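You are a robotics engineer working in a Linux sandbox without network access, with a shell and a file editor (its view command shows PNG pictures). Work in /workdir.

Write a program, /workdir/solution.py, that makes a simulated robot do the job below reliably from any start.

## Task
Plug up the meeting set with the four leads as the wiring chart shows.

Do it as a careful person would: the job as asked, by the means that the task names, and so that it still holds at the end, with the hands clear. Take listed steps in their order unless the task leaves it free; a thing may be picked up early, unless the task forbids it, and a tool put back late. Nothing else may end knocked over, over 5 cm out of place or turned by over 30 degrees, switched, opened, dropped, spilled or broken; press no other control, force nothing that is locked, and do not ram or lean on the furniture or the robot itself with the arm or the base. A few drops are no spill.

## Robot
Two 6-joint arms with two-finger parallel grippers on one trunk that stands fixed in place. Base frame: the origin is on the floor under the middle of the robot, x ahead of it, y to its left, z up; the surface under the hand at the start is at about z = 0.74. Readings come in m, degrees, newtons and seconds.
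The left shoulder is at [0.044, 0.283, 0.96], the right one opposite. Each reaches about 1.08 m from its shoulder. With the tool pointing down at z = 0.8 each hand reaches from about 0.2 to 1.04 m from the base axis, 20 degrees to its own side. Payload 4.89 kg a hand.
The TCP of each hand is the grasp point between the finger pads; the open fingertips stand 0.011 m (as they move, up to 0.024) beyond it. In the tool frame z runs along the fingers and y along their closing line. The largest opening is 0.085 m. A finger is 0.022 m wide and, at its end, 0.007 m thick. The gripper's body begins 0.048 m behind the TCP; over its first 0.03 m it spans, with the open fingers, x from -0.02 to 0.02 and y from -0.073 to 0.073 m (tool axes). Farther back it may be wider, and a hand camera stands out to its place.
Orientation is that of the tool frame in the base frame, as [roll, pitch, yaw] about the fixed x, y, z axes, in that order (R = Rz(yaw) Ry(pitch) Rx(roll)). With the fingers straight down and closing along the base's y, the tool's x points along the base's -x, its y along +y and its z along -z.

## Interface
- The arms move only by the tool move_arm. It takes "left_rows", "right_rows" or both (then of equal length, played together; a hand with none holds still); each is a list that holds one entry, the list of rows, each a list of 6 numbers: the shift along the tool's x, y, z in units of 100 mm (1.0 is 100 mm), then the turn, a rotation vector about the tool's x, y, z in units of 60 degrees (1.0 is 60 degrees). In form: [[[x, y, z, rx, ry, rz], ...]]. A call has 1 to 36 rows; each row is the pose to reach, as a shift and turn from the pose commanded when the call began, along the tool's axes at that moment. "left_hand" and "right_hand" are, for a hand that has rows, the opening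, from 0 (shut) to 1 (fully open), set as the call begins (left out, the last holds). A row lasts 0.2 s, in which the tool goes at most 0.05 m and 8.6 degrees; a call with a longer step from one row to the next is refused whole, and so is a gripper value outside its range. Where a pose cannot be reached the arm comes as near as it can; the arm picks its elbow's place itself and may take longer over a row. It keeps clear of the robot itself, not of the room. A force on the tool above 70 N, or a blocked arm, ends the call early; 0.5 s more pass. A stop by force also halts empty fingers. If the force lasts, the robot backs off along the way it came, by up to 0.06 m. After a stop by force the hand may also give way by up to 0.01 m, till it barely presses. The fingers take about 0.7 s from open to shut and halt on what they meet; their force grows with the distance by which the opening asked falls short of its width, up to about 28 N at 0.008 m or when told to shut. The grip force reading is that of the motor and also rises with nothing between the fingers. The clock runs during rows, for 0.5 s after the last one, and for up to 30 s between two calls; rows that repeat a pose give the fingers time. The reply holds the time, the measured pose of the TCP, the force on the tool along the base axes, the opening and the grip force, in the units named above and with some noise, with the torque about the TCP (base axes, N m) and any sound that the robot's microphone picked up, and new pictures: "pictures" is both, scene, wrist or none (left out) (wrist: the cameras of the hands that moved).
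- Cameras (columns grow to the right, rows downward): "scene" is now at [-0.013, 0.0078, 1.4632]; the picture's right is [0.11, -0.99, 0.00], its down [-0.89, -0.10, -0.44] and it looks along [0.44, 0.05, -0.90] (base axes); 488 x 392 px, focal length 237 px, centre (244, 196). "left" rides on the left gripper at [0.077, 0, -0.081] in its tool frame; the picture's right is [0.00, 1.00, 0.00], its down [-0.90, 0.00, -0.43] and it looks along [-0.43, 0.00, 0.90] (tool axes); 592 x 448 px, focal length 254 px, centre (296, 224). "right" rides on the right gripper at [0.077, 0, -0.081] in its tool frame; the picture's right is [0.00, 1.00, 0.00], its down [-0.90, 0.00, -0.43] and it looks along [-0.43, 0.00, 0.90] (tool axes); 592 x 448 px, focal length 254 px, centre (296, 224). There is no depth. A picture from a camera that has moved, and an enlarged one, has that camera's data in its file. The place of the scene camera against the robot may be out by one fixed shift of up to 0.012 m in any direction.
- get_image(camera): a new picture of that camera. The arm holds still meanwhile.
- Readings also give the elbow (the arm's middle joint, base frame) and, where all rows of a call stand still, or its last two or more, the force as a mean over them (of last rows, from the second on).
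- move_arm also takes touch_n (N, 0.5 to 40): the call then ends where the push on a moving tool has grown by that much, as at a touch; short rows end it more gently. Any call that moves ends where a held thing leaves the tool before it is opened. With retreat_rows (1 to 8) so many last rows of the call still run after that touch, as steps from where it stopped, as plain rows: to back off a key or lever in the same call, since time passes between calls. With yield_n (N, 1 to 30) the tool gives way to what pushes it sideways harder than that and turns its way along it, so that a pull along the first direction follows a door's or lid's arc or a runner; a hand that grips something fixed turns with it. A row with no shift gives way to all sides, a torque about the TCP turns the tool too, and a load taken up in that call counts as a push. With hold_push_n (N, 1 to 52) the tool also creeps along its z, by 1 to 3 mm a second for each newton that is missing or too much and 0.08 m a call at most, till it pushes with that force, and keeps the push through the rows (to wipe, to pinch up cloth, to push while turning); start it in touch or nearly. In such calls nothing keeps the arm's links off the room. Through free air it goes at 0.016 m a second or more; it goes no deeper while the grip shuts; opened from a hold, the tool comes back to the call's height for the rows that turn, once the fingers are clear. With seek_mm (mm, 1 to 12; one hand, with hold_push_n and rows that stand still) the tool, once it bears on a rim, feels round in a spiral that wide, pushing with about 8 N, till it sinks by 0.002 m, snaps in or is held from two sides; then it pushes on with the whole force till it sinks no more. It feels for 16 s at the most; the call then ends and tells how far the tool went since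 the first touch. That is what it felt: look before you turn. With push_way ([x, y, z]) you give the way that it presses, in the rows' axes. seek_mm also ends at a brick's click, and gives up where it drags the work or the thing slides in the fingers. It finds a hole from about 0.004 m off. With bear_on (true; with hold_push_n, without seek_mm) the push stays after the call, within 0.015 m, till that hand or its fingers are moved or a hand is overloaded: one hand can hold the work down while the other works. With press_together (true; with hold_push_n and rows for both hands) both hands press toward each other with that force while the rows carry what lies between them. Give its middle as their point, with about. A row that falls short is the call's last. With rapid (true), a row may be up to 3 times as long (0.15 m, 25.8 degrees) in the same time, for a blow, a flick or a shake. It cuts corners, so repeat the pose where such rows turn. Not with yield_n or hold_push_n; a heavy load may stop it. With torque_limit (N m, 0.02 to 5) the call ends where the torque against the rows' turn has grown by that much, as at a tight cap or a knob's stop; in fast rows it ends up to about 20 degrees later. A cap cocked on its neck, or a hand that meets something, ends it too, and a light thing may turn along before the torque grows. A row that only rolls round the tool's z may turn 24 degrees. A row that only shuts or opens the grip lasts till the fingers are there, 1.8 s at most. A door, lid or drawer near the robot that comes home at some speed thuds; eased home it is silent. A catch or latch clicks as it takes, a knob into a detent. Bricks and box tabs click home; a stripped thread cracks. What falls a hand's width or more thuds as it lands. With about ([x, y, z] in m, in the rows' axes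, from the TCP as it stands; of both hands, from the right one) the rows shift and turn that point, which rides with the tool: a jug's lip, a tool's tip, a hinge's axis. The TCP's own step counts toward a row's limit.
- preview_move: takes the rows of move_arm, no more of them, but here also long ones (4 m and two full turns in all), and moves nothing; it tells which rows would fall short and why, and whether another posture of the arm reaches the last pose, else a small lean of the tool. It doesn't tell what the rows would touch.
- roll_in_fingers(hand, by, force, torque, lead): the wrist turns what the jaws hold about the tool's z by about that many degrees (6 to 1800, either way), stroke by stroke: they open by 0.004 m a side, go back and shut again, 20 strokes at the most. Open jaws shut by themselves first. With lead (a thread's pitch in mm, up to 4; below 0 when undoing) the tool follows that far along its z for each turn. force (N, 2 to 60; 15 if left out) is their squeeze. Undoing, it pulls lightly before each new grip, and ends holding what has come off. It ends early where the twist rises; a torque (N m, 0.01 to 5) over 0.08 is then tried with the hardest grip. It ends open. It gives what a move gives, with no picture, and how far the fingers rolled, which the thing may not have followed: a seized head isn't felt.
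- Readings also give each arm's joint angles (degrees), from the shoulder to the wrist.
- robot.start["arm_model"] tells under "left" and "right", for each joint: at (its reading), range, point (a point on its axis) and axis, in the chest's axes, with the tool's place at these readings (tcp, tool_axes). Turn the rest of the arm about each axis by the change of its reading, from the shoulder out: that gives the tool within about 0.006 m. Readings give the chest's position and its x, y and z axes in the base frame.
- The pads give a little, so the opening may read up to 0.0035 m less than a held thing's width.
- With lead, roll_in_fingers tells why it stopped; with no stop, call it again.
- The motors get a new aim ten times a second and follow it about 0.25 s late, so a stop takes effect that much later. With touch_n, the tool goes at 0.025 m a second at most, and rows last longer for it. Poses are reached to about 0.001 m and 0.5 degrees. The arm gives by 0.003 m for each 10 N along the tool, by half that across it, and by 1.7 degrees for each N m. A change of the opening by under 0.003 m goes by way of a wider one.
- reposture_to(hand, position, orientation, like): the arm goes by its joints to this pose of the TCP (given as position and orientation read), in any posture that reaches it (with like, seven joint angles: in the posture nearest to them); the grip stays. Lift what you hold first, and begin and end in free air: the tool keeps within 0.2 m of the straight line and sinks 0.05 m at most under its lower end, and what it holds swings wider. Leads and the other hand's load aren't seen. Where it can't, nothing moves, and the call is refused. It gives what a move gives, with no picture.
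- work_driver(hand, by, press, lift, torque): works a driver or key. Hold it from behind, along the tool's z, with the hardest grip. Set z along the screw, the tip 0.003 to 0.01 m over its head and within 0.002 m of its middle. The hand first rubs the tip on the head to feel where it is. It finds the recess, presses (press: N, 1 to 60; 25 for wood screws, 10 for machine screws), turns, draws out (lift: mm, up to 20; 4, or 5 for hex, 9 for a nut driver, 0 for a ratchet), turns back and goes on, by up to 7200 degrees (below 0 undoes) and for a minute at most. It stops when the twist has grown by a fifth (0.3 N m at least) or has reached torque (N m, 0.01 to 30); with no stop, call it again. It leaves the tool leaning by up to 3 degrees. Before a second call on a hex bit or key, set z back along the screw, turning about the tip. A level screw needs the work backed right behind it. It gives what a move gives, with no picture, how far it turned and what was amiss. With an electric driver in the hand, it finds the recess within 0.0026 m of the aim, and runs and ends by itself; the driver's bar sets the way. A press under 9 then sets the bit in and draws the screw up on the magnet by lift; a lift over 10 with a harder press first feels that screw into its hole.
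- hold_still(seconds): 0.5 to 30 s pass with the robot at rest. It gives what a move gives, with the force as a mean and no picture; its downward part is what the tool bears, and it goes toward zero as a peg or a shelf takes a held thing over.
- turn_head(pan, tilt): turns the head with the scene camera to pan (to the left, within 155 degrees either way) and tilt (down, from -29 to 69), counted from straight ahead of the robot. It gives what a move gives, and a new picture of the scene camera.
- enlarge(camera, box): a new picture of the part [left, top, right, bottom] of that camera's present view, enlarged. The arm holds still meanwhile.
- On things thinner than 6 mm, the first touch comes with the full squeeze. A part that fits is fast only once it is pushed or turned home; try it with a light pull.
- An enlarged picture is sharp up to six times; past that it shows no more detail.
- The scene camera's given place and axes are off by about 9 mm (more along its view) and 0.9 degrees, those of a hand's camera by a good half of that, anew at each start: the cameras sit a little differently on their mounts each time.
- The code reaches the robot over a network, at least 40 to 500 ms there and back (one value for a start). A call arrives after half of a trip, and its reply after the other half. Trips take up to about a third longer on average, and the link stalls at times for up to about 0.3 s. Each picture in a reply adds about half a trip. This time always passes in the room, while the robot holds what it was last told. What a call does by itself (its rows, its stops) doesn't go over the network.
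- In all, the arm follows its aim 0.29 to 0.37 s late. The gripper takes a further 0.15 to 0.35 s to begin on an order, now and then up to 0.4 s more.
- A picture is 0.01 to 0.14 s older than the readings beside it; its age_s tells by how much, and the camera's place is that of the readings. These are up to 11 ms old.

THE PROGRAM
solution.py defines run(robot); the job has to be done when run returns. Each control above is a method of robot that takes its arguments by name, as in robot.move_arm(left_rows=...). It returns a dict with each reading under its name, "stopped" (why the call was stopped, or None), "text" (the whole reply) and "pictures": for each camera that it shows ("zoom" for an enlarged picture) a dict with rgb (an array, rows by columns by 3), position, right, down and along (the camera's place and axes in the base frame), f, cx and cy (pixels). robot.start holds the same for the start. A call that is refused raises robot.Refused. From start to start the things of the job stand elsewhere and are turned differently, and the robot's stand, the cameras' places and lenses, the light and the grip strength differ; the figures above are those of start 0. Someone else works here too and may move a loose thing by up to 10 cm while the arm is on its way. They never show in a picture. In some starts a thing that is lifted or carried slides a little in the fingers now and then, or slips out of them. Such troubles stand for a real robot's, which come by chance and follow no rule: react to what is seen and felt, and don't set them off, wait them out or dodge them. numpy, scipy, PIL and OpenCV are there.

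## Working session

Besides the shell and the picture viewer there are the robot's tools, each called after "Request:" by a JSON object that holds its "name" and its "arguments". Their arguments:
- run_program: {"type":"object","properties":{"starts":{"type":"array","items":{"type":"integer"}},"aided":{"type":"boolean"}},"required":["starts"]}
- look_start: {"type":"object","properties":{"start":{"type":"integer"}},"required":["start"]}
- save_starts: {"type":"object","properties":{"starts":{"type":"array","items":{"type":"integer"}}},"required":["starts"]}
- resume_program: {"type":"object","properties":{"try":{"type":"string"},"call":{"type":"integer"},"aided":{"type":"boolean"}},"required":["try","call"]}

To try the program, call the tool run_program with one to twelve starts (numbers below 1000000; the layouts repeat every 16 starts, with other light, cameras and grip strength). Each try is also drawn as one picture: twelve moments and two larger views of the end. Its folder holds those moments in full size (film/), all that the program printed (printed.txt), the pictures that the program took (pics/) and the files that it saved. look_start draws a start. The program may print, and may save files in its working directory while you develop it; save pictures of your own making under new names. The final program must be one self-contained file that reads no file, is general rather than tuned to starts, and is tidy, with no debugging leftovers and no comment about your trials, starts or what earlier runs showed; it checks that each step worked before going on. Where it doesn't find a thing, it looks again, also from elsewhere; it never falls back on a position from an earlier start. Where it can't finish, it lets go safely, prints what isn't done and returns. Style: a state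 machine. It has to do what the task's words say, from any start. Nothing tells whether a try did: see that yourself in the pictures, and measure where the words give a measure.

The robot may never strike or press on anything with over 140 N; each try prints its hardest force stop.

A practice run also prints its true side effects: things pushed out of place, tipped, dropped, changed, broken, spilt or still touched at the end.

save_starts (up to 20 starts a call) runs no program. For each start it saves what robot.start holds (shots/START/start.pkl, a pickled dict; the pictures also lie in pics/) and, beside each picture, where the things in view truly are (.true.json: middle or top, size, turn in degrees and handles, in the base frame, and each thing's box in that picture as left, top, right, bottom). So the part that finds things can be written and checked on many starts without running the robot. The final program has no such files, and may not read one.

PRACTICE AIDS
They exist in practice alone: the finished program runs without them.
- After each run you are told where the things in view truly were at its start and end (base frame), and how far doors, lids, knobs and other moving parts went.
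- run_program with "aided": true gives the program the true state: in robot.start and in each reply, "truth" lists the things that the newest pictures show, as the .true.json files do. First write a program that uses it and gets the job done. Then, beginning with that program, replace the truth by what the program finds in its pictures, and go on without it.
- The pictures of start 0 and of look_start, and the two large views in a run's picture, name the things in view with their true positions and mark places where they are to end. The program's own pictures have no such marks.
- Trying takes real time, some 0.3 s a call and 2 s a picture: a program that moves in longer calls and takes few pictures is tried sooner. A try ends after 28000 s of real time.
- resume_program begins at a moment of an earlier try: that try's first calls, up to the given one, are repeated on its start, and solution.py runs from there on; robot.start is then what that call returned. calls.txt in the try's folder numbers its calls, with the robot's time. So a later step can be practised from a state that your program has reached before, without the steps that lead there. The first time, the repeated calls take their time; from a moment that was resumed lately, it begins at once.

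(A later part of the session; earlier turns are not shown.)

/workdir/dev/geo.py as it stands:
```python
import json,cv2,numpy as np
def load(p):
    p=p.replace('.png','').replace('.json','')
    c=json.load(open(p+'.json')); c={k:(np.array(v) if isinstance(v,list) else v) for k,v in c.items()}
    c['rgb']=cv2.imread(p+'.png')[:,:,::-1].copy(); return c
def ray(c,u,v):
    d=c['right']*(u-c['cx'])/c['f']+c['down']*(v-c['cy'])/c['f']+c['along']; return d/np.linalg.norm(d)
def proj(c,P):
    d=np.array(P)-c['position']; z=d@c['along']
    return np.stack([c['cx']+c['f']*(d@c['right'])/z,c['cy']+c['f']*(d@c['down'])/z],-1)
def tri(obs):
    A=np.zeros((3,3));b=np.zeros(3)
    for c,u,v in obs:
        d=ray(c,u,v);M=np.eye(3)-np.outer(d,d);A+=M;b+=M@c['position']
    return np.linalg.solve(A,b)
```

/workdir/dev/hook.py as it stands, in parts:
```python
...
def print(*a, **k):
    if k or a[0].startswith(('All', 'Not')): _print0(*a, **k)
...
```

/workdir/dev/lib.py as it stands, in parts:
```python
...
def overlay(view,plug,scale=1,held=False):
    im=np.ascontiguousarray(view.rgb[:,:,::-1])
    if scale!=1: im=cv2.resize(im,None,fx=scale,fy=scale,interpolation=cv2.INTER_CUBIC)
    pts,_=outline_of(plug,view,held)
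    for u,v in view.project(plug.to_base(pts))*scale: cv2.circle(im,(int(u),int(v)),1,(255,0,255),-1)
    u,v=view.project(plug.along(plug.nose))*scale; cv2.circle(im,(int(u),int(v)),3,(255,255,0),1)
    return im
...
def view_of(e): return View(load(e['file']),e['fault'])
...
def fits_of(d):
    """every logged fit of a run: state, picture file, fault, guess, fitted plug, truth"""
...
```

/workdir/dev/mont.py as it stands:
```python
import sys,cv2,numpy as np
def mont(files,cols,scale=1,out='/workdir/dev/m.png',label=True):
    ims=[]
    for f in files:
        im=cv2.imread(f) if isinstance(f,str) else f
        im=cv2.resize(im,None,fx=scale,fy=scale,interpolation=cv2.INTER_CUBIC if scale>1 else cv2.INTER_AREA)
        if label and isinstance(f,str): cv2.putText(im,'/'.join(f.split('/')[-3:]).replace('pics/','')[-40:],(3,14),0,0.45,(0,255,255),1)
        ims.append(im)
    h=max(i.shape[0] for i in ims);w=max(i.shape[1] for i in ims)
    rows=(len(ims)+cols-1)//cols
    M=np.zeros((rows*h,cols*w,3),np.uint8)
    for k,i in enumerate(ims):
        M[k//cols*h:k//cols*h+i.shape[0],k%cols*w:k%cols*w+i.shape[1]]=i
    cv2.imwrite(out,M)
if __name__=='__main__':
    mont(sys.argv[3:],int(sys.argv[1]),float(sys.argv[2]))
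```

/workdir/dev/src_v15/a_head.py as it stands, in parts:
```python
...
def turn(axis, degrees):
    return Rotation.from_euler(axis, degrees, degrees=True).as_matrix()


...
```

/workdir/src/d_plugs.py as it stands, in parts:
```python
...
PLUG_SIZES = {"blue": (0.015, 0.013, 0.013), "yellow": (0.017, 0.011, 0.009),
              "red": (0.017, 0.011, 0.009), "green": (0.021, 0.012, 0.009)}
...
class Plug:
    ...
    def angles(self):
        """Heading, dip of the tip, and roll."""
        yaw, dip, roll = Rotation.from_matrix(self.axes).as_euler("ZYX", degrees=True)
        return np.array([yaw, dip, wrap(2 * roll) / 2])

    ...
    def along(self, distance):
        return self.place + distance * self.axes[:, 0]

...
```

```bash
cd /workdir && cat src/g_job.py
```

```text
# ---------------------------------------------------------------- the job

class State(Enum):
    FIND_SET = auto()
    CALIBRATE = auto()
    READ_CHART = auto()
    SURVEY = auto()
    LOOK_CLOSELY = auto()
    CHOOSE = auto()
    INSPECT = auto()
    GRASP = auto()
    CARRY = auto()
    ALIGN = auto()
    PUSH = auto()
    LAY_DOWN = auto()
    PINCH = auto()
    DRAW = auto()
    RELEASE = auto()
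    RECOVER = auto()
    FINISH = auto()


class Job:
    """The state machine. Each state is the method of its name and gives the next state."""
    HEAD_POSES = ((0, 52), (12, 48), (-12, 56), (0, 42))
    # Yaw, lean, distance and place along the row for each look at the sockets.
    SOCKET_LOOKS = ((0, 20, 0.30, 0.0), (35, 15, 0.22, 0.05), (30, 35, 0.20, 0.0), (0, 35, 0.17, 0.0),
                    (-30, 35, 0.20, 0.0), (-35, 15, 0.22, -0.05), (0, 8, 0.20, 0.0))
    LEANS = (15.0, 8.0, 24.0, 0.0)
    # To the left and up: where a plug is aimed after each miss.
    SEARCH = ((0.0, 0.0), (0.0, 0.002), (0.0, -0.002), (0.0018, 0.0), (-0.0018, 0.0))
    MOST_ROUNDS = 45
    MOST_TROUBLES = 30

    def __init__(self, robot):
        self.rig = Rig(robot)
        self.row = None
        self.rows = {}
        self.desk = None
        self.plan = None
        self.held = None
        self.socket_row = None
        self.looked_closely = False
        self.in_doubt = False
        self.rounds = 0
        self.troubles = 0

    def run(self):
        state = State.FIND_SET
        while state:
            try:
                state = getattr(self, state.name.lower())()
            except Trouble as trouble:
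                print(f"{state.name.lower()}: {trouble}")
                self.troubles += 1
                if self.plan and state is not State.LAY_DOWN:
                    self.desk.note_setback(self.plan)
                state = State.LAY_DOWN if self.holds_plug() and state is not State.LAY_DOWN else State.RECOVER

    # -------- shared steps

    def above(self, pose):
        return pose.at_height(max(pose.place[2], (self.row.table if self.rows else NOMINAL_TABLE) + TRAVEL_HEIGHT))

    def park(self, hands=HANDS):
        away = [hand for hand in hands if np.linalg.norm(self.rig.pose(hand).place - PARK[hand].place) > 0.02]
        if away:
            self.rig.move({hand: [self.above(self.rig.pose(hand)), PARK[hand]] for hand in away}, stride=0.045)

    def holds_plug(self):
        return self.held is not None and abs(self.rig.opening(self.plan.hand) - self.held[0].width) < 0.003

    def held_plug(self):
        plug, pose = self.held
        return plug.carried(pose, self.rig.pose(self.plan.hand))

    def measure_held(self, also=()):
        """See how the plug sits in the fingers. Gives the picture."""
        if not self.holds_plug():
            raise Trouble("the plug has slipped out")
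        hand, guess = self.plan.hand, self.held_plug()
        view = self.rig.enlarge(hand, [*guess.surroundings(0.02), *also])
        plug, share = fit_plug(view, guess, np.array([0.004, 0.001, 0.004, 1.5, 15.0, 1.5]),
                               [(0.0, dip) for dip in (0.0, -20.0, 20.0, -40.0, 40.0)], held=True)
        if share < 0.6:
            raise Trouble("the plug does not sit in the fingers as it should")
        self.held = plug, self.rig.pose(hand)
        return view

    def hands_for(self, place):
        return HANDS if place[1] > 0.0 else HANDS[::-1]

    def can_take(self, plan, plug):
        """Whether the plan's hand, at its lean, can take this plug to the goal. Sets the grip."""
        row, end = self.rows[plan.hand], plan.end
        plan.grip = grip_on(plug, plan.lean, row, row.yaw + 70.0 * end.outward)
        held = between_fingers(plug, plan.grip)
        path = [plan.grip, *carry_path(held, plan.grip, row, plan.goal)]
        if plan.work is Work.SEAT:
            path.append(pose_that_brings(held, plan.grip, plug_at(row, end.socket, end.colour)))
        ends = plug.to_base(level_points([-TAIL, plug.nose - 0.012], [-0.003, 0.003]))
        return (self.desk.clear(ends, 0.0) and self.desk.fits(path, plug.width + 2 * PLAY)
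                and self.rig.reaches(plan.hand, [self.above(replace(plan.grip, lean=0.0)), *path]))

    def find_way(self, plan):
        """Fill in the hand and the poses of a plan. Tells whether there are any."""
        desk, end = self.desk, plan.end
        if plan.work is Work.FREE:
            for plan.hand in self.hands_for(plan.grip.place) if desk.fits([plan.grip, *plan.path], PINCH_OPENING) else ():
                if self.rig.reaches(plan.hand, [self.above(plan.grip), plan.grip, *plan.path]):
                    return True
            return False
        if plan.work is Work.SEAT:
            plan.goal = plug_at(self.row, end.socket, end.colour, LOOK_GAP)
        else:
            plan.goal, _ = next(desk.free_spots(end, end.plug.place), (end.plug, None))
        ways = list(itertools.product(self.LEANS, self.hands_for(end.plug.place + plan.goal.place)))
        first = desk.setbacks_at(end, end.plug.place) % len(ways)
        for plan.lean, plan.hand in ways[first:] + ways[:first]:
            if self.can_take(plan, end.plug):
                return True
        return False

    def is_home(self, hand, socket):
        """Whether a plug is home, as a hand's camera sees it from above."""
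        home = plug_at(self.rows[hand], socket, self.desk.wiring[socket])
        view = self.rig.enlarge(hand, home.surroundings(0.025))
        plug, share = fit_plug(view, home, np.array([0.005, 0.001, 0.0007, 1.0, 1.5, 1.5]))
        out = (home.place - plug.place) @ home.axes[:, 0]
        if socket in self.desk.seated:
            return share > 0.2 and (share < 0.5 or out < 0.0028)
        return share > 0.8 and np.linalg.norm(home.place - plug.place) < 0.0015

    # -------- getting to know the place

    def find_set(self):
        self.park()
        height = NOMINAL_TABLE + SOCKET_HEIGHT
        self.rig.turn_head(*self.HEAD_POSES[self.troubles % len(self.HEAD_POSES)])
        self.rig.fault["scene"], self.rows = np.zeros(7), {}
        view = self.rig.enlarge("scene", box_corners([0.38, -0.5, height], [0.8, 0.42, height]))
        self.row = find_row(view, (0.35, -0.3), (0.8, 0.2), height, np.arange(-15.0, 15.1, 0.75))
        if not self.row:
            raise Trouble("the devices are not to be seen")
        return State.CALIBRATE

    def calibrate(self):
        rig, rows = self.rig, {}
        for hand in HANDS:
            row, pictures = self.row, []
            for yaw, lean, distance, along in self.SOCKET_LOOKS:
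                target = row.to_base([0.0, (along + 0.015 * (self.troubles % 3)) * SIDE[hand], 0.0])
                rig.go(hand, aim(target, row.yaw + yaw * SIDE[hand], lean, distance), rest=2, look=True)
                pictures.append(rig.latest[hand])
                if len(pictures) == 1:
                    row = find_row(rig.view(hand), row.origin[:2] - 0.05, row.origin[:2] + 0.05, row.origin[2],
                                   row.yaw + np.arange(-4.0, 4.1, 1.0)) or row
            result = calibrate(pictures, row)
            if not result:
                raise Trouble("the pictures of the sockets do not agree")
            rig.fault[hand], rows[hand] = result
            self.park()
        true = Row(np.mean([row.origin for row in rows.values()], 0), np.mean([row.yaw for row in rows.values()]))
        scene, swing = rig.view("scene"), true.axes @ self.row.axes.T
        shift = true.origin + swing @ (scene.place - self.row.origin) - scene.place
        rig.fault["scene"] = np.array([*shift @ scene.axes, *Rotation.from_matrix(swing).as_rotvec() @ scene.axes, 0.0])
        self.row, self.rows = true, rows
        return State.READ_CHART

    def read_chart(self):
        behind_row = self.row.to_base([[0.1, 0.38, 0.0], [0.1, -0.38, 0.0], [0.25, 0.38, 0.25], [0.25, -0.38, 0.25],
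                                       [0.42, 0.0, 0.25]])
        wiring = read_chart(self.rig.enlarge("scene", behind_row), self.row)
        for hand in HANDS:
            if not wiring:
                self.rig.go(hand, aim(self.row.to_base([0.17, 0.0, 0.13]), self.row.yaw, 10.0, 0.36), rest=2, look=True)
                wiring = read_chart(self.rig.view(hand), self.row)
                self.park()
        if not wiring:
            raise Trouble("the chart cannot be read")
        self.desk = Desk(self.row, wiring)
        return State.SURVEY

    # -------- seeing what is left to do

    def halves(self):
        """The corners of the left and the right half of the table before the devices."""
        return [self.row.to_base(box_corners([-0.30, -0.03 * SIDE[hand], -SOCKET_HEIGHT], [0.0, 0.38 * SIDE[hand], 0.01]))
                for hand in HANDS]

    def survey(self):
        self.plan = None
        self.in_doubt |= self.rig.heard("pop")
        if self.in_doubt or len(self.desk.seated) == len(self.desk.wiring):
            return State.LOOK_CLOSELY
        self.park()
        self.desk.update([self.rig.enlarge("scene", half) for half in self.halves()])
        self.looked_closely = False
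        return State.CHOOSE

    def look_closely(self):
        self.plan = None
        self.park()
        aside = 0.17 + 0.025 * (self.troubles % 3)
        self.rig.move({hand: [Pose(self.row.to_base([-0.05, aside * SIDE[hand], 0.26]), self.row.yaw, -10.0)]
                       for hand in HANDS}, stride=0.045, rest=2)
        self.desk.seated = {socket for socket, place in enumerate(SOCKET_PLACES)
                            if self.is_home("left" if place > 0.0 else "right", socket)}
        self.in_doubt = False
        if len(self.desk.seated) == len(self.desk.wiring):
            return State.FINISH
        self.desk.update([self.rig.enlarge(hand, half) for hand, half in zip(HANDS, self.halves())])
        self.looked_closely = True
        self.park()
        return State.CHOOSE

    def choose(self):
        plans = itertools.chain(self.desk.easy_plans(), self.desk.hard_plans() if self.looked_closely else ())
        self.plan = next(filter(self.find_way, plans), None)
        if not self.plan and not self.looked_closely:
            return State.LOOK_CLOSELY
        if not self.plan:
            raise Trouble("no loose end can be taken")
        self.rounds += 1
        if self.rounds > self.MOST_ROUNDS:
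            return State.FINISH
        return State.PINCH if self.plan.work is Work.FREE else State.INSPECT

    # -------- taking a plug home

    def inspect(self):
        rig, plan, desk = self.rig, self.plan, self.desk
        hand, row, guess = plan.hand, self.rows[plan.hand], plan.end.plug
        rig.go(hand, self.above(replace(plan.grip, lean=0.0)), opening=guess.width + 2 * PLAY, stride=0.045, rest=2)
        view = rig.enlarge(hand, guess.surroundings(0.04))
        middle = row.to_local(guess.place)[:2]
        table = TableMap([view], row, middle - 0.07, middle + 0.07)
        near = [plug for plug in table.plugs(guess.colour, desk.seated_plugs())
                if np.linalg.norm(plug.place - guess.place) < 0.025]
        if not near:
            raise Trouble("the plug is not where it was")
        plug, _ = fit_plug(view, near[0], np.array([0.01, 0.01, 0.002, 8.0, 2.0, 20.0]))
        beside, over = crowding(plug, table, 0.003)
        if beside > 0.33 or over > 0.06:
            raise Trouble("another lead is in the fingers' way")
        if abs(wrap(plug.angles[0] - guess.angles[0])) > 60.0 or not self.can_take(plan, plug):
            raise Trouble("the plug cannot be taken as it lies")
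        rig.go(hand, plan.grip.shifted(0.045 * UP), rest=2)
        plug, share = fit_plug(rig.enlarge(hand, plug.surroundings(0.028)), plug,
                               np.array([0.005, 0.005, 0.003, 15.0, 10.0, 10.0]),
                               [(0.0, 0.0), (0.0, 12.0), (25.0, 0.0), (-25.0, 0.0), (90.0, 0.0)])
        if share < 0.5:
            raise Trouble("the plug does not show clearly")
        if abs(plug.angles[2]) > 40.0:
            raise Trouble("the plug lies on its side")
        plan.end.plug, plan.grip = plug, grip_on(plug, plan.lean, row, plan.grip.yaw)
        if any(crowding(plug, table, PLAY)):
            rig.set_fingers(hand, plug.width + 0.006)
        return State.GRASP

    def grasp(self):
        rig, plan = self.rig, self.plan
        hand, plug = plan.hand, plan.end.plug
        rig.go(hand, plan.grip.shifted(0.018 * UP), rest=0)
        rig.go(hand, plan.grip, touch=7.0)
        if rig.pose(hand).place[2] > plan.grip.place[2] + 0.0045:
            raise Trouble("something is under a finger")
        width = rig.set_fingers(hand, 0.0)
        if abs(width - plug.width) > 0.0018:
            raise Trouble(f"the fingers shut to {width * 1000:.1f} mm")
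        self.held = between_fingers(plug, rig.pose(hand)), rig.pose(hand)
        return State.CARRY if plan.work is Work.SEAT else State.LAY_DOWN

    def carry(self):
        rig, plan = self.rig, self.plan
        hand, row = plan.hand, self.rows[plan.hand]
        goal = plug_at(row, plan.end.socket, plan.end.colour, LOOK_GAP)
        rig.go(hand, *carry_path(self.held_plug(), rig.pose(hand), row, goal), stride=0.02, rest=2)
        return State.ALIGN

    def align(self):
        rig, plan = self.rig, self.plan
        hand, row, socket, colour = plan.hand, self.rows[plan.hand], plan.end.socket, plan.end.colour
        for _ in range(4):
            place = row.sockets()[socket]
            view = self.measure_held(also=place + box_corners(np.full(3, -0.01), np.full(3, 0.01)))
            ready, home = (pose_that_brings(*self.held, plug_at(row, socket, colour, gap)) for gap in (LOOK_GAP, None))
            if not -5.0 < home.lean < 42.0 or not self.desk.fits([ready, home], self.held[0].width + 0.006):
                raise Trouble("the plug has moved too far in the fingers")
            if np.abs(ready.angles - rig.pose(hand).angles).max() < 5.0:
                seen = measure_socket(view, row, place)
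                shift = seen[0] - place if seen and np.linalg.norm(seen[0] - place) < 0.0035 else 0.0
                self.socket_row = Row(row.origin + shift + row.axes[:, 1:] @ self.SEARCH[plan.misses], row.yaw)
                return State.PUSH
            rig.go(hand, ready, stride=0.01, rest=2)
        raise Trouble("the plug keeps turning in the fingers")

    def push(self):
        rig, plan = self.rig, self.plan
        hand, ahead = plan.hand, self.row.axes[:, 0]
        back, ready, home = (pose_that_brings(*self.held, plug_at(self.socket_row, plan.end.socket, plan.end.colour, gap))
                             for gap in (LOOK_GAP, PUSH_GAP, None))
        rig.settle(hand, ready)
        rig.heard("snap")
        rig.go(hand, rig.pose(hand).shifted((home.place - rig.pose(hand).place) @ ahead * ahead + 0.006 * ahead),
               stride=0.003, touch=20.0)
        if rig.heard("snap"):
            self.desk.seated.add(plan.end.socket)
            return State.RELEASE
        rig.go(hand, back, stride=0.01, rest=2)
        plan.misses += 1
        if plan.misses == len(self.SEARCH):
            raise Trouble("the plug does not go home")
        return State.ALIGN

    # -------- moving a plug to a better place

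    def lay_down(self):
        rig, plan = self.rig, self.plan
        hand, row, start = plan.hand, self.rows[plan.hand], self.rig.pose(plan.hand)
        self.desk.moves[plan.end.socket] += 1
        plug = between_fingers(plan.end.plug, plan.grip).carried(plan.grip, start)
        for spot, _ in self.desk.free_spots(plan.end, plug.place):
            path = carry_path(plug, start, row, spot)
            if self.desk.fits(path[-2:], plug.width + 2 * PLAY) and rig.reaches(hand, path):
                rig.go(hand, *path[:-1], path[-1].shifted(0.02 * UP), stride=0.02)
                rig.go(hand, path[-1].shifted(0.0005 * UP), touch=6.0)
                return State.RELEASE
        raise Trouble("there is no free place in reach")

    def pinch(self):
        rig, plan = self.rig, self.plan
        self.desk.moves[plan.end.socket] += 1
        rig.go(plan.hand, self.above(plan.grip), plan.grip.shifted(0.02 * UP), opening=PINCH_OPENING)
        rig.go(plan.hand, plan.grip, touch=7.0)
        if rig.pose(plan.hand).place[2] > plan.grip.place[2] + 0.003:
            raise Trouble("something is under a finger")
        if not 0.001 < rig.set_fingers(plan.hand, 0.0) < 2.6 * CABLE_RADIUS:
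            raise Trouble("the fingers did not get the cable alone")
        return State.DRAW

    def draw(self):
        rig, plan = self.rig, self.plan
        rig.go(plan.hand, *plan.path[:-1], plan.path[-1].shifted(0.015 * UP), stride=0.012)
        rig.go(plan.hand, plan.path[-1], touch=6.0)
        return State.RELEASE

    # -------- letting go

    def release(self):
        rig, hand = self.rig, self.plan.hand
        self.held = None
        rig.set_fingers(hand, rig.opening(hand) + 0.009)
        rig.go(hand, rig.pose(hand).shifted(0.03 * UP - 0.004 * self.row.axes[:, 0]), stride=0.015, rest=0)
        return State.SURVEY

    def recover(self):
        """Let go, and bring both hands back by any way."""
        rig, self.held, self.plan = self.rig, None, None
        for hand in HANDS:
            with suppress(Trouble):
                if rig.reading[hand + "_finger_force"] > 5.0:
                    rig.set_fingers(hand, rig.opening(hand) + 0.009)
                self.park([hand])
                continue
            with suppress(Trouble):
                rig.go(hand, self.above(rig.pose(hand)))
            with suppress(Trouble):
                rig.reposture(hand, PARK[hand])
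        if self.troubles >= self.MOST_TROUBLES:
            return State.FINISH
        return State.SURVEY if self.desk else State.FIND_SET

    def finish(self):
        with suppress(Trouble):
            self.park()
        missing = [name for k, name in enumerate(SOCKET_NAMES) if not self.desk or k not in self.desk.seated]
        print("Not done: no plug is home in " + ", ".join(missing) + "." if missing else "All eight plugs are home.")


def run(robot):
    Job(robot).run()
```

```bash
cd /workdir && cat dev/hook.py dev/lib.py dev/t_held2.py dev/brief.sh dev/t_starts.py dev/t_order.py dev/maps.py; ls; ls runs 2>/dev/null | tail -5
```

```text
# ======== development hook
import time as _time, traceback as _tb, pickle as _pk
np.set_printoptions(suppress=True, linewidth=200, precision=4)
_LOG = None
_J = {}
def log(*a):
    global _LOG
    if _LOG is None: _LOG = open('log.txt', 'w')
    print(*a, file=_LOG, flush=True)
_print0 = print
def print(*a, **k):
    if k or a[0].startswith(('All', 'Not')): _print0(*a, **k)
def _pl(p, row=None):
    if p is None: return 'None'
    row = row or _J['job'].row
    return '%s %s %s' % (p.colour, np.round(row.to_local(p.place) * 1000, 1), np.round(p.angles, 1))
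def _save(view, tag, draw=None):
    im = np.ascontiguousarray(view.rgb[:, :, ::-1])
    if draw: draw(im)
    cv2.imwrite('v%04d_%s.jpg' % (_J['job'].rig.robot.n, tag), im, [cv2.IMWRITE_JPEG_QUALITY, 88])
_fit0 = fit_plug
def fit_plug(view, guess, spread, *a, **k):
    p, sh = _fit0(view, guess, spread, *a, **k)
    c = (p.place - guess.place) @ guess.axes
    log('      fit %s share %.2f  change %s %s' % (_pl(p), sh, np.round(c * 1000, 1), np.round(Rotation.from_matrix(guess.axes.T @ p.axes).as_rotvec(degrees=True), 1)))
    def draw(im):
        for u, v in view.project(p.to_base(outline_of(p, view, k.get('held', False))[0]))[::2]: cv2.circle(im, (int(u), int(v)), 1, (255, 0, 255), -1)
        cv2.putText(im, '%d %s %.2f' % (_J['job'].rig.robot.n, _J['state'], sh), (4, 24), 0, 0.8, (0, 255, 255), 2)
    if _J['state'] != 'look_closely' or 0.2 < sh < 0.8: _save(view, _J['state'], draw)
    return p, sh
_ms0 = measure_socket
def measure_socket(view, row, near, *a, **k):
    r = _ms0(view, row, near, *a, **k)
    if _J['state'] == 'align': log('      socket', r and (np.round((r[0] - near) @ row.axes * 1000, 1), np.round(r[1] * 1000, 1)))
    return r
def _map_image(job):
    d = job.desk; tm = d.map
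    im = np.zeros(tm.points.shape[:2] + (3,), np.uint8); best = np.zeros(im.shape[:2])
    for v in tm.views:
        px = v.project(tm.points); m = v.margin(px)
        im[m > best] = v.sample(v.rgb, px)[m > best]; best = np.maximum(best, m)
    im = np.ascontiguousarray(im[::-1, ::-1, ::-1])
    def P(p):
        c = (d.row.to_local(p)[:2] - tm.low) / tm.STEP
        return int(im.shape[1] - 1 - c[1]), int(im.shape[0] - 1 - c[0])
    for e in d.ends:
        if e.plug: cv2.arrowedLine(im, P(e.plug.place), P(e.plug.along(0.035)), (255, 255, 255), 1)
    pl = job.plan
    if pl and pl.work is Work.SEAT and pl.end.colour in d.leads:
        st = d.leads[pl.end.colour]; nx = st[max(st, key=len) - {pl.end.socket}]
        for p in nx.cable: cv2.circle(im, P(p), 1, (255, 255, 255), -1)
        for k in nx.loose: cv2.circle(im, P(nx.plugs[k].place), 7, (255, 255, 255), 1)
    if pl:
        if pl.work is Work.FREE:
            e = pl.end
            for p in tm.cable_from(e.partner or e.plug): cv2.circle(im, P(p), 1, (255, 0, 255), -1)
            cv2.arrowedLine(im, P(pl.grip.place), P(pl.path[-1].place), (255, 0, 255), 2, tipLength=0.1)
        else: cv2.arrowedLine(im, P(pl.end.plug.place), P(pl.goal.place), (255, 0, 255), 2, tipLength=0.1)
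    cv2.putText(im, '%d %s %s' % (job.rig.robot.n, pl.work.name if pl else '-', pl.hand[0] if pl else ''), (4, im.shape[0] - 10), 0, 1.0, (0, 255, 255), 2)
    cv2.imwrite('map%04d.jpg' % job.rig.robot.n, im, [cv2.IMWRITE_JPEG_QUALITY, 88])
class _Spy:
    def __init__(self, robot):
        self.r = robot; self.n = 0; self.t = 0; self.truth = robot.start.get('truth')
    def __getattr__(self, name):
        f = getattr(self.r, name)
        if not callable(f) or name == 'Refused': return f
        def g(**k):
            rep = f(**k); self.n += 1; self.t = rep.get('t', self.t)
            if name == 'move_arm':
                s = '    #%d t%.1f' % (self.n, self.t)
                for h in HANDS:
                    if h + '_rows' in k:
                        P = np.array(rep[h + '_position']); row = _J['job'].rows.get(h) or _J['job'].row
                        s += ' %s n%d %s %s F%s w%.1f g%.0f' % (h[0], len(k[h + '_rows'][0]), np.round((row.to_local(P) if row else P) * 1000, 1), rep[h + '_orientation'], np.round(rep.get(h + '_mean force', rep[h + '_ft_force']), 1), rep[h + '_gripper_width'] * 1000, rep[h + '_finger_force'])
                s += ' ' + ' '.join('%s=%.2f' % (a, b) for a, b in k.items() if not a.endswith('_rows') and a != 'pictures')
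                for l in rep['text'].splitlines():
                    if l.startswith('heard') or 'reach' in l or 'seek' in l or 'felt' in l: s += ' | ' + l[:200]
                if rep['stopped']: s += ' | ' + ('touch' if 'as was asked' in rep['stopped'] else 'STOP ' + rep['stopped'][:130])
                log(s)
            elif name == 'preview_move':
                log('    #%d preview %s' % (self.n, rep['text'][:160].replace('\n', ' ') if 'fall short' in rep['text'] else 'ok'))
            else:
                log('    #%d %s %s' % (self.n, name, k.get('camera', '')), *[l for l in rep['text'].splitlines() if l.startswith('heard')])
            if rep.get('truth') and name == 'enlarge' and _J['job'].plan:
                j = _J['job']
                for x in rep['truth']:
                    if x['name'] == j.plan.end.colour + ' plug':
                        log('      truth', np.round(j.row.to_local(x['centre']) * 1000), 'yaw', wrap(x['yaw'] + 90), 'tilt', x['tilt'], x['foot_top_z'])
            return rep
        return g
def _wrap(name):
    f = getattr(Job, name)
    def g(self):
        _J['state'] = name
        t = _time.process_time(); log('%s (t=%.0f)' % (name.upper(), self.rig.robot.t))
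        if name == 'choose':
            log('  seated', sorted(self.desk.seated))
            for e in self.desk.ends: log('  end', e.socket, _pl(e.plug))
            log('  costs', {k: round(float(v), 1) for k, v in self.desk.order_costs().items()}, 'taking', {e.socket: round(self.desk.taking_cost(e), 1) for e in self.desk.ends if e.plug})
            d = self.desk; _pk.dump(([(v.picture, self.rig.fault[c]) for v, c in zip(d.map.views, HANDS if self.looked_closely else ('scene', 'scene'))], (d.row.origin, d.row.yaw), d.wiring, d.seated, d.setbacks, dict(d.moves)), open('desk%04d.pkl' % self.rig.robot.n, 'wb'))
        try: r = f(self)
        except Trouble as e:
            log('  !! ', name, e)
            if name == 'choose': _map_image(self)
            raise
        if name == 'choose':
            p = self.plan
            if p: log('  plan #%d' % self.rig.robot.n, p.work.name, p.end.socket, _pl(p.end.plug), p.hand, p.lean, 'yaw %.0f' % p.grip.yaw)
            _map_image(self)
        if name == 'push' and r is State.RELEASE:
            pl = self.held_plug(); h = plug_at(self.socket_row, self.plan.end.socket, pl.colour)
            log('  HOME', self.plan.end.socket, pl.colour, 'misses', self.plan.misses, np.round((pl.along(0.02) - h.along(0.02)) * 1000, 1))
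        if name == 'push' and r is State.ALIGN: log('  MISS', self.plan.end.socket)
        if name == 'calibrate':
            for h in self.rows: log('  ', h, self.rows[h], self.rig.fault[h])
        if name == 'finish': log('  END', self.desk and sorted(self.desk.seated), 'rounds', self.rounds, 'troubles', self.troubles, 'calls', self.rig.robot.n, 't %.0f' % self.rig.robot.t)
        if _time.process_time() - t > 4: log('  cpu %.1f' % (_time.process_time() - t))
        return r
    setattr(Job, name, g)
for _s in State: _wrap(_s.name.lower())
def run(robot):
    job = _J['job'] = Job(_Spy(robot))
    try: job.run()
    except Exception: log(_tb.format_exc()); raise
import sys,glob,time,json,pickle; sys.path.insert(0,'/workdir/dev')
from geo import load
from mont import mont
exec(''.join(open(f).read() for f in sorted(glob.glob('/workdir/src/[a-e]_*.py'))))
np.set_printoptions(suppress=True,linewidth=200,precision=4)
CALS=pickle.load(open('/workdir/dev/cals.pkl','rb'))
DIRS=sorted(glob.glob('/workdir/runs/009_*')+glob.glob('/workdir/runs/010_*'))
def true_plugs(n):
    t=json.load(open('/workdir/shots/%d/pics/000_scene.true.json'%(n%16)))
    t=t if isinstance(t,list) else t.get('things',t)
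    return [x for x in t if 'plug' in x['name']]
def overlay(view,plug,scale=1,held=False):
    im=np.ascontiguousarray(view.rgb[:,:,::-1])
    if scale!=1: im=cv2.resize(im,None,fx=scale,fy=scale,interpolation=cv2.INTER_CUBIC)
    pts,_=outline_of(plug,view,held)
    for u,v in view.project(plug.to_base(pts))*scale: cv2.circle(im,(int(u),int(v)),1,(255,0,255),-1)
    u,v=view.project(plug.along(plug.nose))*scale; cv2.circle(im,(int(u),int(v)),3,(255,255,0),1)
    return im
exec(open('/workdir/src/f_plan.py').read())
import re
def episodes(d):
    """zoom pictures of the hands with the state in which they were taken"""
    fault,rows,wiring=pickle.load(open(d+'/cal.pkl','rb'))
    zs=sorted(glob.glob(d+'/pics/*zoom.png')); out=[]; k=0; state=None; cur=None
    for l in open(d+'/log.txt'):
        if re.match(r'[A-Z_]+ \(t=',l): state=l.split()[0]; cur=None
        m=re.match(r'    #\d+ t\S+ ([lr]) n\d+ \[(.*?)\] \[(.*?)\]',l)
        if m: last=m
        m=re.match(r'    #(\d+) enlarge (\w+)',l)
        if m:
            cur=dict(state=state,file=zs[k],cam=m[2],call=int(m[1]),truth=[],fits=[]); k+=1
            if m[2]!='scene':
                cur['row']=Row(*rows[m[2]]); cur['fault']=fault[m[2]]
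                cur['pose']=Pose.from_axes(cur['row'].to_base(np.array(last[2].split(),float)/1000),Rotation.from_euler('xyz',eval(last[3]),degrees=True).as_matrix(),0)
            else: cur['fault']=fault['scene']
            out.append(cur)
        m=re.match(r'      truth \[(.*?)\] yaw (\S+) tilt (\S+)',l)
        if m and cur: cur['truth'].append((np.array(m[1].split(),float),float(m[2]),float(m[3])))
        m=re.match(r'      fit n=\d (\w+) \[(.*?)\] \[(.*?)\] share (\S+)',l)
        if m and cur: cur['fits'].append((m[1],np.array(m[2].split(),float)/1000,np.array(m[3].split(),float),float(m[4])))
    mean=Row(np.mean([r[0] for r in rows.values()],0),np.mean([r[1] for r in rows.values()]))
    for e in out:
        e['mean']=mean
        e['plugs']=[Plug(c,mean.to_base(p),Rotation.from_euler('ZYX',a,degrees=True).as_matrix()) for c,p,a,_ in e['fits']]
    return out
def view_of(e): return View(load(e['file']),e['fault'])
def desk_of(f):
    views,row,wiring,seated,setbacks,moves=pickle.load(open(f,'rb'))
    d=Desk(Row(*row),wiring); d.seated=set(seated); d.setbacks=setbacks; d.moves=Counter(moves)
    d.update([View(*v) for v in views]); return d
def tint_image(tm):
    im=np.zeros(tm.points.shape[:2]+(3,))
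    for c,k in zip(COLOURS,[(255,80,0),(0,255,255),(0,0,255),(0,255,0)]): im+=tm.tints[c][...,None]*k
    return np.ascontiguousarray(np.clip(im,0,255).astype(np.uint8)[::-1,::-1])
def fits_of(d):
    """every logged fit of a run: state, picture file, fault, guess, fitted plug, truth"""
    txt=open(d+'/log.txt').read()
    cal={m[1]:(Row(np.array(eval('['+m[2]+']')),float(m[3])),np.array(m[4].split(),float)) for m in re.finditer(r'   (left|right) Row\(origin=array\(\[(.*?)\]\), yaw=(\S+)\) \[(.*?)\]',txt)}
    mean=Row(np.mean([r[0].origin for r in cal.values()],0),np.mean([r[0].yaw for r in cal.values()]))
    zs=sorted(glob.glob(d+'/pics/*zoom.png')); k=0; out=[]; state=None; nth=0
    for l in txt.splitlines():
        if re.match(r'[A-Z_]+ \(t=',l): state=l.split()[0]; nth=0
        m=re.match(r'    #(\d+) enlarge (\w+)',l)
        if m: f=zs[k]; k+=1; cam=m[2]; call=int(m[1]); truth=[]
        m=re.match(r'      truth \[(.*?)\] yaw (\S+) tilt (\S+)',l)
        if m: truth.append((mean.to_base(np.array(m[1].split(),float)/1000),float(m[2]),float(m[3])))
        m=re.match(r'      fit (\w+) \[(.*?)\] \[(.*?)\] share (\S+)  change \[(.*?)\] \[(.*?)\]',l)
        if m:
            p=Plug(m[1],mean.to_base(np.array(m[2].split(),float)/1000),Rotation.from_euler('ZYX',np.array(m[3].split(),float),degrees=True).as_matrix())
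            ax=p.axes@Rotation.from_rotvec(-np.array(m[6].split(),float),degrees=True).as_matrix()
            g=Plug(m[1],p.place-ax@np.array(m[5].split(),float)/1000,ax)
            t=min(truth,key=lambda t:np.linalg.norm(t[0]-p.place)) if truth else None
            out.append(dict(run=d.split('/')[-1],state=state,nth=nth,call=call,file=f,fault=cal[cam][1],row=cal[cam][0],cam=cam,guess=g,plug=p,share=float(m[4]),truth=t)); nth+=1
    return out
exec(open('/workdir/dev/lib.py').read())
np.set_printoptions(precision=1)
state=sys.argv[1]
res=[]
for d in sorted(glob.glob('/workdir/runs/01[56]_*')):
    for e in fits_of(d):
        if e['state']!=state or not e['truth'] or (state=='INSPECT' and e['nth']!=1): continue
        v=view_of(e)
        if state=='ALIGN': p,s=fit_plug(v,e['plug'],np.array([0.004,0.001,0.004,1.5,15,1.5]),held=True)
        else: p,s=fit_plug(v,e['plug'],np.array([0.005,0.005,0.003,15,10,10]))
        off=(PLUG_SIZES[p.colour][2]-0.010)/2
        err=(p.along(off)-e['truth'][0])@turn('z',p.angles[0])*1000; old=(e['plug'].along(off)-e['truth'][0])@turn('z',p.angles[0])*1000
        res.append((e['run'],e['call'],p.colour,old,err,e['share'],s,e['plug'].angles[1],p.angles[1],e['truth'][2]))
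for r in res:
    if np.abs(r[4]).max()>2 or r[6]<0.9: print(*r[:5],'%.2f %.2f  dip %.1f %.1f tilt %.0f'%r[5:])
for c in COLOURS:
    a=np.array([r[3] for r in res if r[2]==c and r[5]>.6]);b=np.array([r[4] for r in res if r[2]==c and r[5]>.6])
    print(c,len(a),'old',a.mean(0),a.std(0),'new',b.mean(0),b.std(0),'share %.2f %.2f'%(np.mean([r[5] for r in res if r[2]==c]),np.mean([r[6] for r in res if r[2]==c])))
#!/bin/bash
for d in "$@"; do echo "== $d"; grep -E '^  plan|!!|MISS|  END|Traceback|Error|STOP|pop|thud' $d/log.txt | cut -c1-130 | uniq | head -70; done
exec(open('/workdir/dev/lib.py').read())
ims=[]
for n in range(16):
    d=glob.glob('/workdir/runs/01[56]_start%d'%n)[0]
    desk=desk_of(sorted(glob.glob(d+'/desk*.pkl'))[0]); tm=desk.map
    im=tint_image(tm)
    def P(p):
        c = (desk.row.to_local(p)[:2] - tm.low) / tm.STEP
        return int(im.shape[1] - 1 - c[1]), int(im.shape[0] - 1 - c[0])
    for c,st in desk.leads.items():
        for p in st[frozenset()].cable: cv2.circle(im,P(p),1,(200,200,200),-1)
    cv2.line(im,P(desk.row.to_base([-.27,.345,0])),P(desk.row.to_base([-.27,-.42,0])),(120,120,120))
    cv2.line(im,P(desk.row.to_base([-.27,.345,0])),P(desk.row.to_base([0,.345,0])),(120,120,120))
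    cv2.putText(im,'%d face %.2f'%(n,desk.row.origin[0]),(4,im.shape[0]-10),0,1,(255,255,255),2)
    ims.append(im)
mont(ims,3,0.62)
from lib import *
W=('blue','yellow','blue','yellow','red','green','red','green')
ims=[]
for d in DIRS:
    n=int(d.split('start')[1]); t=time.time()
    vs=[View(load(sorted(glob.glob(d+'/pics/*%s.png'%h))[-1]),CALS[d,h][0]) for h in HANDS]
    row=Row(*CALS[d,'left'][1:]); k=Desk(row,W); k.update(vs); t1=time.time()
    oc=k.order_costs()
    print(n%16,{a:round(float(b),1) for a,b in sorted(oc.items())},[round(k.taking_cost(e),1) for e in sorted(k.ends,key=lambda e:e.socket) if e.plug],[(p.work.name,p.end.socket) for p in k.easy_plans()][:2],'%.1f %.1f'%(t1-t,time.time()-t1))
import sys,glob
sys.path.insert(0,'/workdir/dev')
from mont import mont
import cv2
d=sys.argv[1]; lo=int(sys.argv[2]) if len(sys.argv)>2 else 0; hi=int(sys.argv[3]) if len(sys.argv)>3 else 9999
fs=[f for f in sorted(glob.glob(d+'/map*.jpg')) if lo<=int(f[-8:-4])<=hi]
mont([cv2.imread(f) for f in fs[:21]],3,0.62)
__pycache__
build.sh
dev
pics
runs
shots
solution.py
src
start0
016_start8
016_start9
017_start14
017_start8
017_start9
```

```bash
cd /workdir && cat > dev/t_held3.py <<'EOF'
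exec(open('/workdir/dev/lib.py').read())
np.set_printoptions(precision=1)
E=[]
for d in sorted(glob.glob('/workdir/runs/01[567]_*')):
    for e in fits_of(d):
        if e['state']=='ALIGN' and e['truth']: E.append(e)
pickle.dump([{**e,'row':(e['row'].origin,e['row'].yaw),'guess':(e['guess'].colour,e['guess'].place,e['guess'].axes),'plug':(e['plug'].colour,e['plug'].place,e['plug'].axes)} for e in E],open('/workdir/dev/held.pkl','wb'))
ims=[]
for e in E:
    p=e['plug']; off=(PLUG_SIZES[p.colour][2]-0.010)/2
    old=(p.along(off)-e['truth'][0])@turn('z',p.angles[0])*1000
    g=(e['guess'].along(off)-e['truth'][0])@turn('z',p.angles[0])*1000
    if p.colour=='blue' and e['nth']==0: print(e['run'],e['call'],old,g,'%.2f'%e['share'])
    if p.colour=='blue' and e['nth']==0 and (abs(old[2])>2.5) and len(ims)<2: ims.append(overlay(view_of(e),p,2,True))
mont(ims,2,0.8)
EOF
python3 dev/t_held3.py | head -60
```

```text
015_start0 33 [ 3.2 -0.3 -2.8] [-0.8  0.4 -0.5] 0.96
015_start0 37 [ 3.1  0.1 -3.2] [ 3.1 -0.2 -2.7] 0.96
015_start0 42 [ 3.5 -0.1 -2.8] [ 3.4  0.2 -2.8] 0.96
015_start0 48 [ 3.4  0.1 -2.8] [ 3.7  0.  -2.8] 0.96
015_start0 52 [ 3.4 -0.4 -2.9] [ 3.1 -0.5 -2.9] 0.96
015_start0 167 [ 0.4  0.1 -0.4] [-0.3  0.2  0.2] 0.99
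015_start0 203 [ 1.2 -0.4 -0.5] [0.4 0.2 0.3] 0.98
015_start1 50 [ 2.4  0.3 -1.3] [-0.1  0.5 -0.1] 0.96
015_start1 69 [ 2.3 -0.8 -0.8] [ 2.4  0.1 -1.3] 0.99
015_start2 50 [ 2.1  0.4 -1. ] [ 1.3  0.3 -0.5] 0.99
015_start2 68 [ 0.6  0.4 -0. ] [ 0.7  0.6 -0.4] 0.97
015_start3 50 [ 1.3  0.2 -0.9] [ 0.9  0.4 -1.2] 0.99
015_start3 69 [ 0.8  0.2 -0.6] [ 0.9  0.2 -0.6] 0.99
015_start4 33 [ 1.9 -0.4 -0.4] [0.5 0.3 0.4] 0.99
015_start4 68 [ 0.8 -0.8  0.3] [1.2 0.1 0. ] 0.99
015_start5 105 [ 1.7 -0.4 -1.1] [-0.3  0.   0.1] 0.96
015_start5 124 [ 0.9  0.5 -0.3] [-0.3  0.3  0.3] 0.99
015_start6 163 [ 0.5 -0.7 -0.6] [ 0.1 -0.1 -0.6] 0.99
015_start6 216 [ 2.   0.6 -0.8] [-0.  -0.1 -1.9] 1.00
015_start7 87 [ 1.9  0.8 -0.9] [ 0.4  0.3 -0.1] 0.98
015_start7 230 [ 2.1  0.3 -1.7] [ 0.7 -0.2 -0.5] 0.97
016_start10 33 [ 0.7 -0.3 -0.5] [ 0.4 -0.5 -1.2] 0.99
016_start10 52 [-0.7  0.  -0.4] [-0.5 -0.1  0.3] 0.99
016_start11 50 [ 1.9  0.8 -2.6] [-0.6  1.2 -1.9] 0.96
016_start11 68 [ 1.3  1.5 -0.1] [ 0.5 -0.1 -0.5] 0.99
016_start12 33 [1.5 0.7 0.3] [1.  0.4 1. ] 0.99
016_start12 51 [ 0.8 -0.8  0.5] [ 1.1 -0.4  0.3] 0.99
016_start13 50 [ 4.5  0.6 -3.3] [ 0.8  0.1 -1.2] 0.91
016_start13 54 [ 4.5  0.8 -3.3] [ 4.6  0.4 -3. ] 0.92
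016_start13 59 [ 4.4  0.9 -3.7] [ 4.1  1.2 -3.5] 0.92
016_start13 63 [ 4.7  0.8 -3.8] [ 4.3  0.8 -3.8] 0.91
016_start13 67 [ 4.5  0.8 -2.9] [ 5.4  0.7 -3.3] 0.92
016_start13 89 [ 4.   0.9 -3.5] [ 0.1  0.2 -0.8] 0.91
016_start13 95 [ 4.4  0.4 -2.9] [ 4.3  0.4 -3. ] 0.91
016_start13 101 [ 4.2  1.1 -3.7] [ 4.4  0.8 -3.4] 0.91
016_start13 107 [ 4.5  1.  -3.4] [ 4.4  1.3 -3.4] 0.92
016_start13 111 [ 4.5  0.5 -3.1] [ 4.8  0.6 -3.1] 0.91
016_start13 247 [ 4.   0.5 -2.9] [ 0.2 -0.1 -1.2] 0.91
016_start13 252 [ 3.4  1.1 -3. ] [ 3.5  0.9 -2.6] 0.92
016_start13 258 [ 4.3  1.  -2.6] [ 4.   1.4 -2.5] 0.91
016_start13 262 [ 4.7  1.4 -3.4] [ 4.8  0.9 -3.3] 0.91
016_start13 266 [ 4.1  0.6 -2.6] [ 4.1  1.  -2.7] 0.91
016_start13 288 [ 3.7  0.6 -2.7] [ 0.7 -0.1 -0.4] 0.91
016_start13 292 [ 4.   0.6 -2.8] [ 3.5  0.5 -2.5] 0.92
016_start13 296 [ 4.2  1.2 -3.1] [ 4.6  1.  -3.2] 0.92
016_start13 300 [ 4.7  0.8 -2.6] [ 4.4  1.2 -2.6] 0.91
016_start13 304 [ 4.4  0.5 -3. ] [ 4.6  0.6 -2.8] 0.91
016_start13 339 [ 2.8  0.4 -3.1] [ 0.3 -0.3 -0.4] 0.92
016_start13 420 [ 6.5  1.1 -5.6] [ 2.2  0.4 -2.2] 0.56
016_start13 468 [ 4.4  0.8 -2.8] [ 1.   0.2 -0.1] 0.91
016_start13 475 [ 3.6  1.1 -3.1] [ 4.1  0.8 -3. ] 0.91
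016_start13 479 [ 3.7  1.  -3.3] [ 3.7  1.3 -3.3] 0.92
016_start13 483 [ 4.3  1.1 -3. ] [ 4.   1.2 -3.3] 0.91
016_start13 488 [ 4.3  1.1 -3.3] [ 4.5  1.2 -2.8] 0.91
016_start13 512 [ 4.3  0.7 -3. ] [ 1.  -0.  -1.2] 0.91
016_start14 33 [ 0.7  0.6 -0.1] [0.9 0.6 0. ] 0.99
016_start14 51 [ 0.4  0.4 -0.6] [ 0.2  0.5 -0.4] 0.98
016_start15 33 [ 1.3  0.5 -2. ] [-0.6 -0.  -0.7] 0.97
016_start15 52 [ 2.1  0.7 -0. ] [ 2.2  0.1 -1. ] 0.99
016_start8 33 [ 1.3 -0.5 -0.9] [ 0.7  0.2 -0.7] 0.99
```

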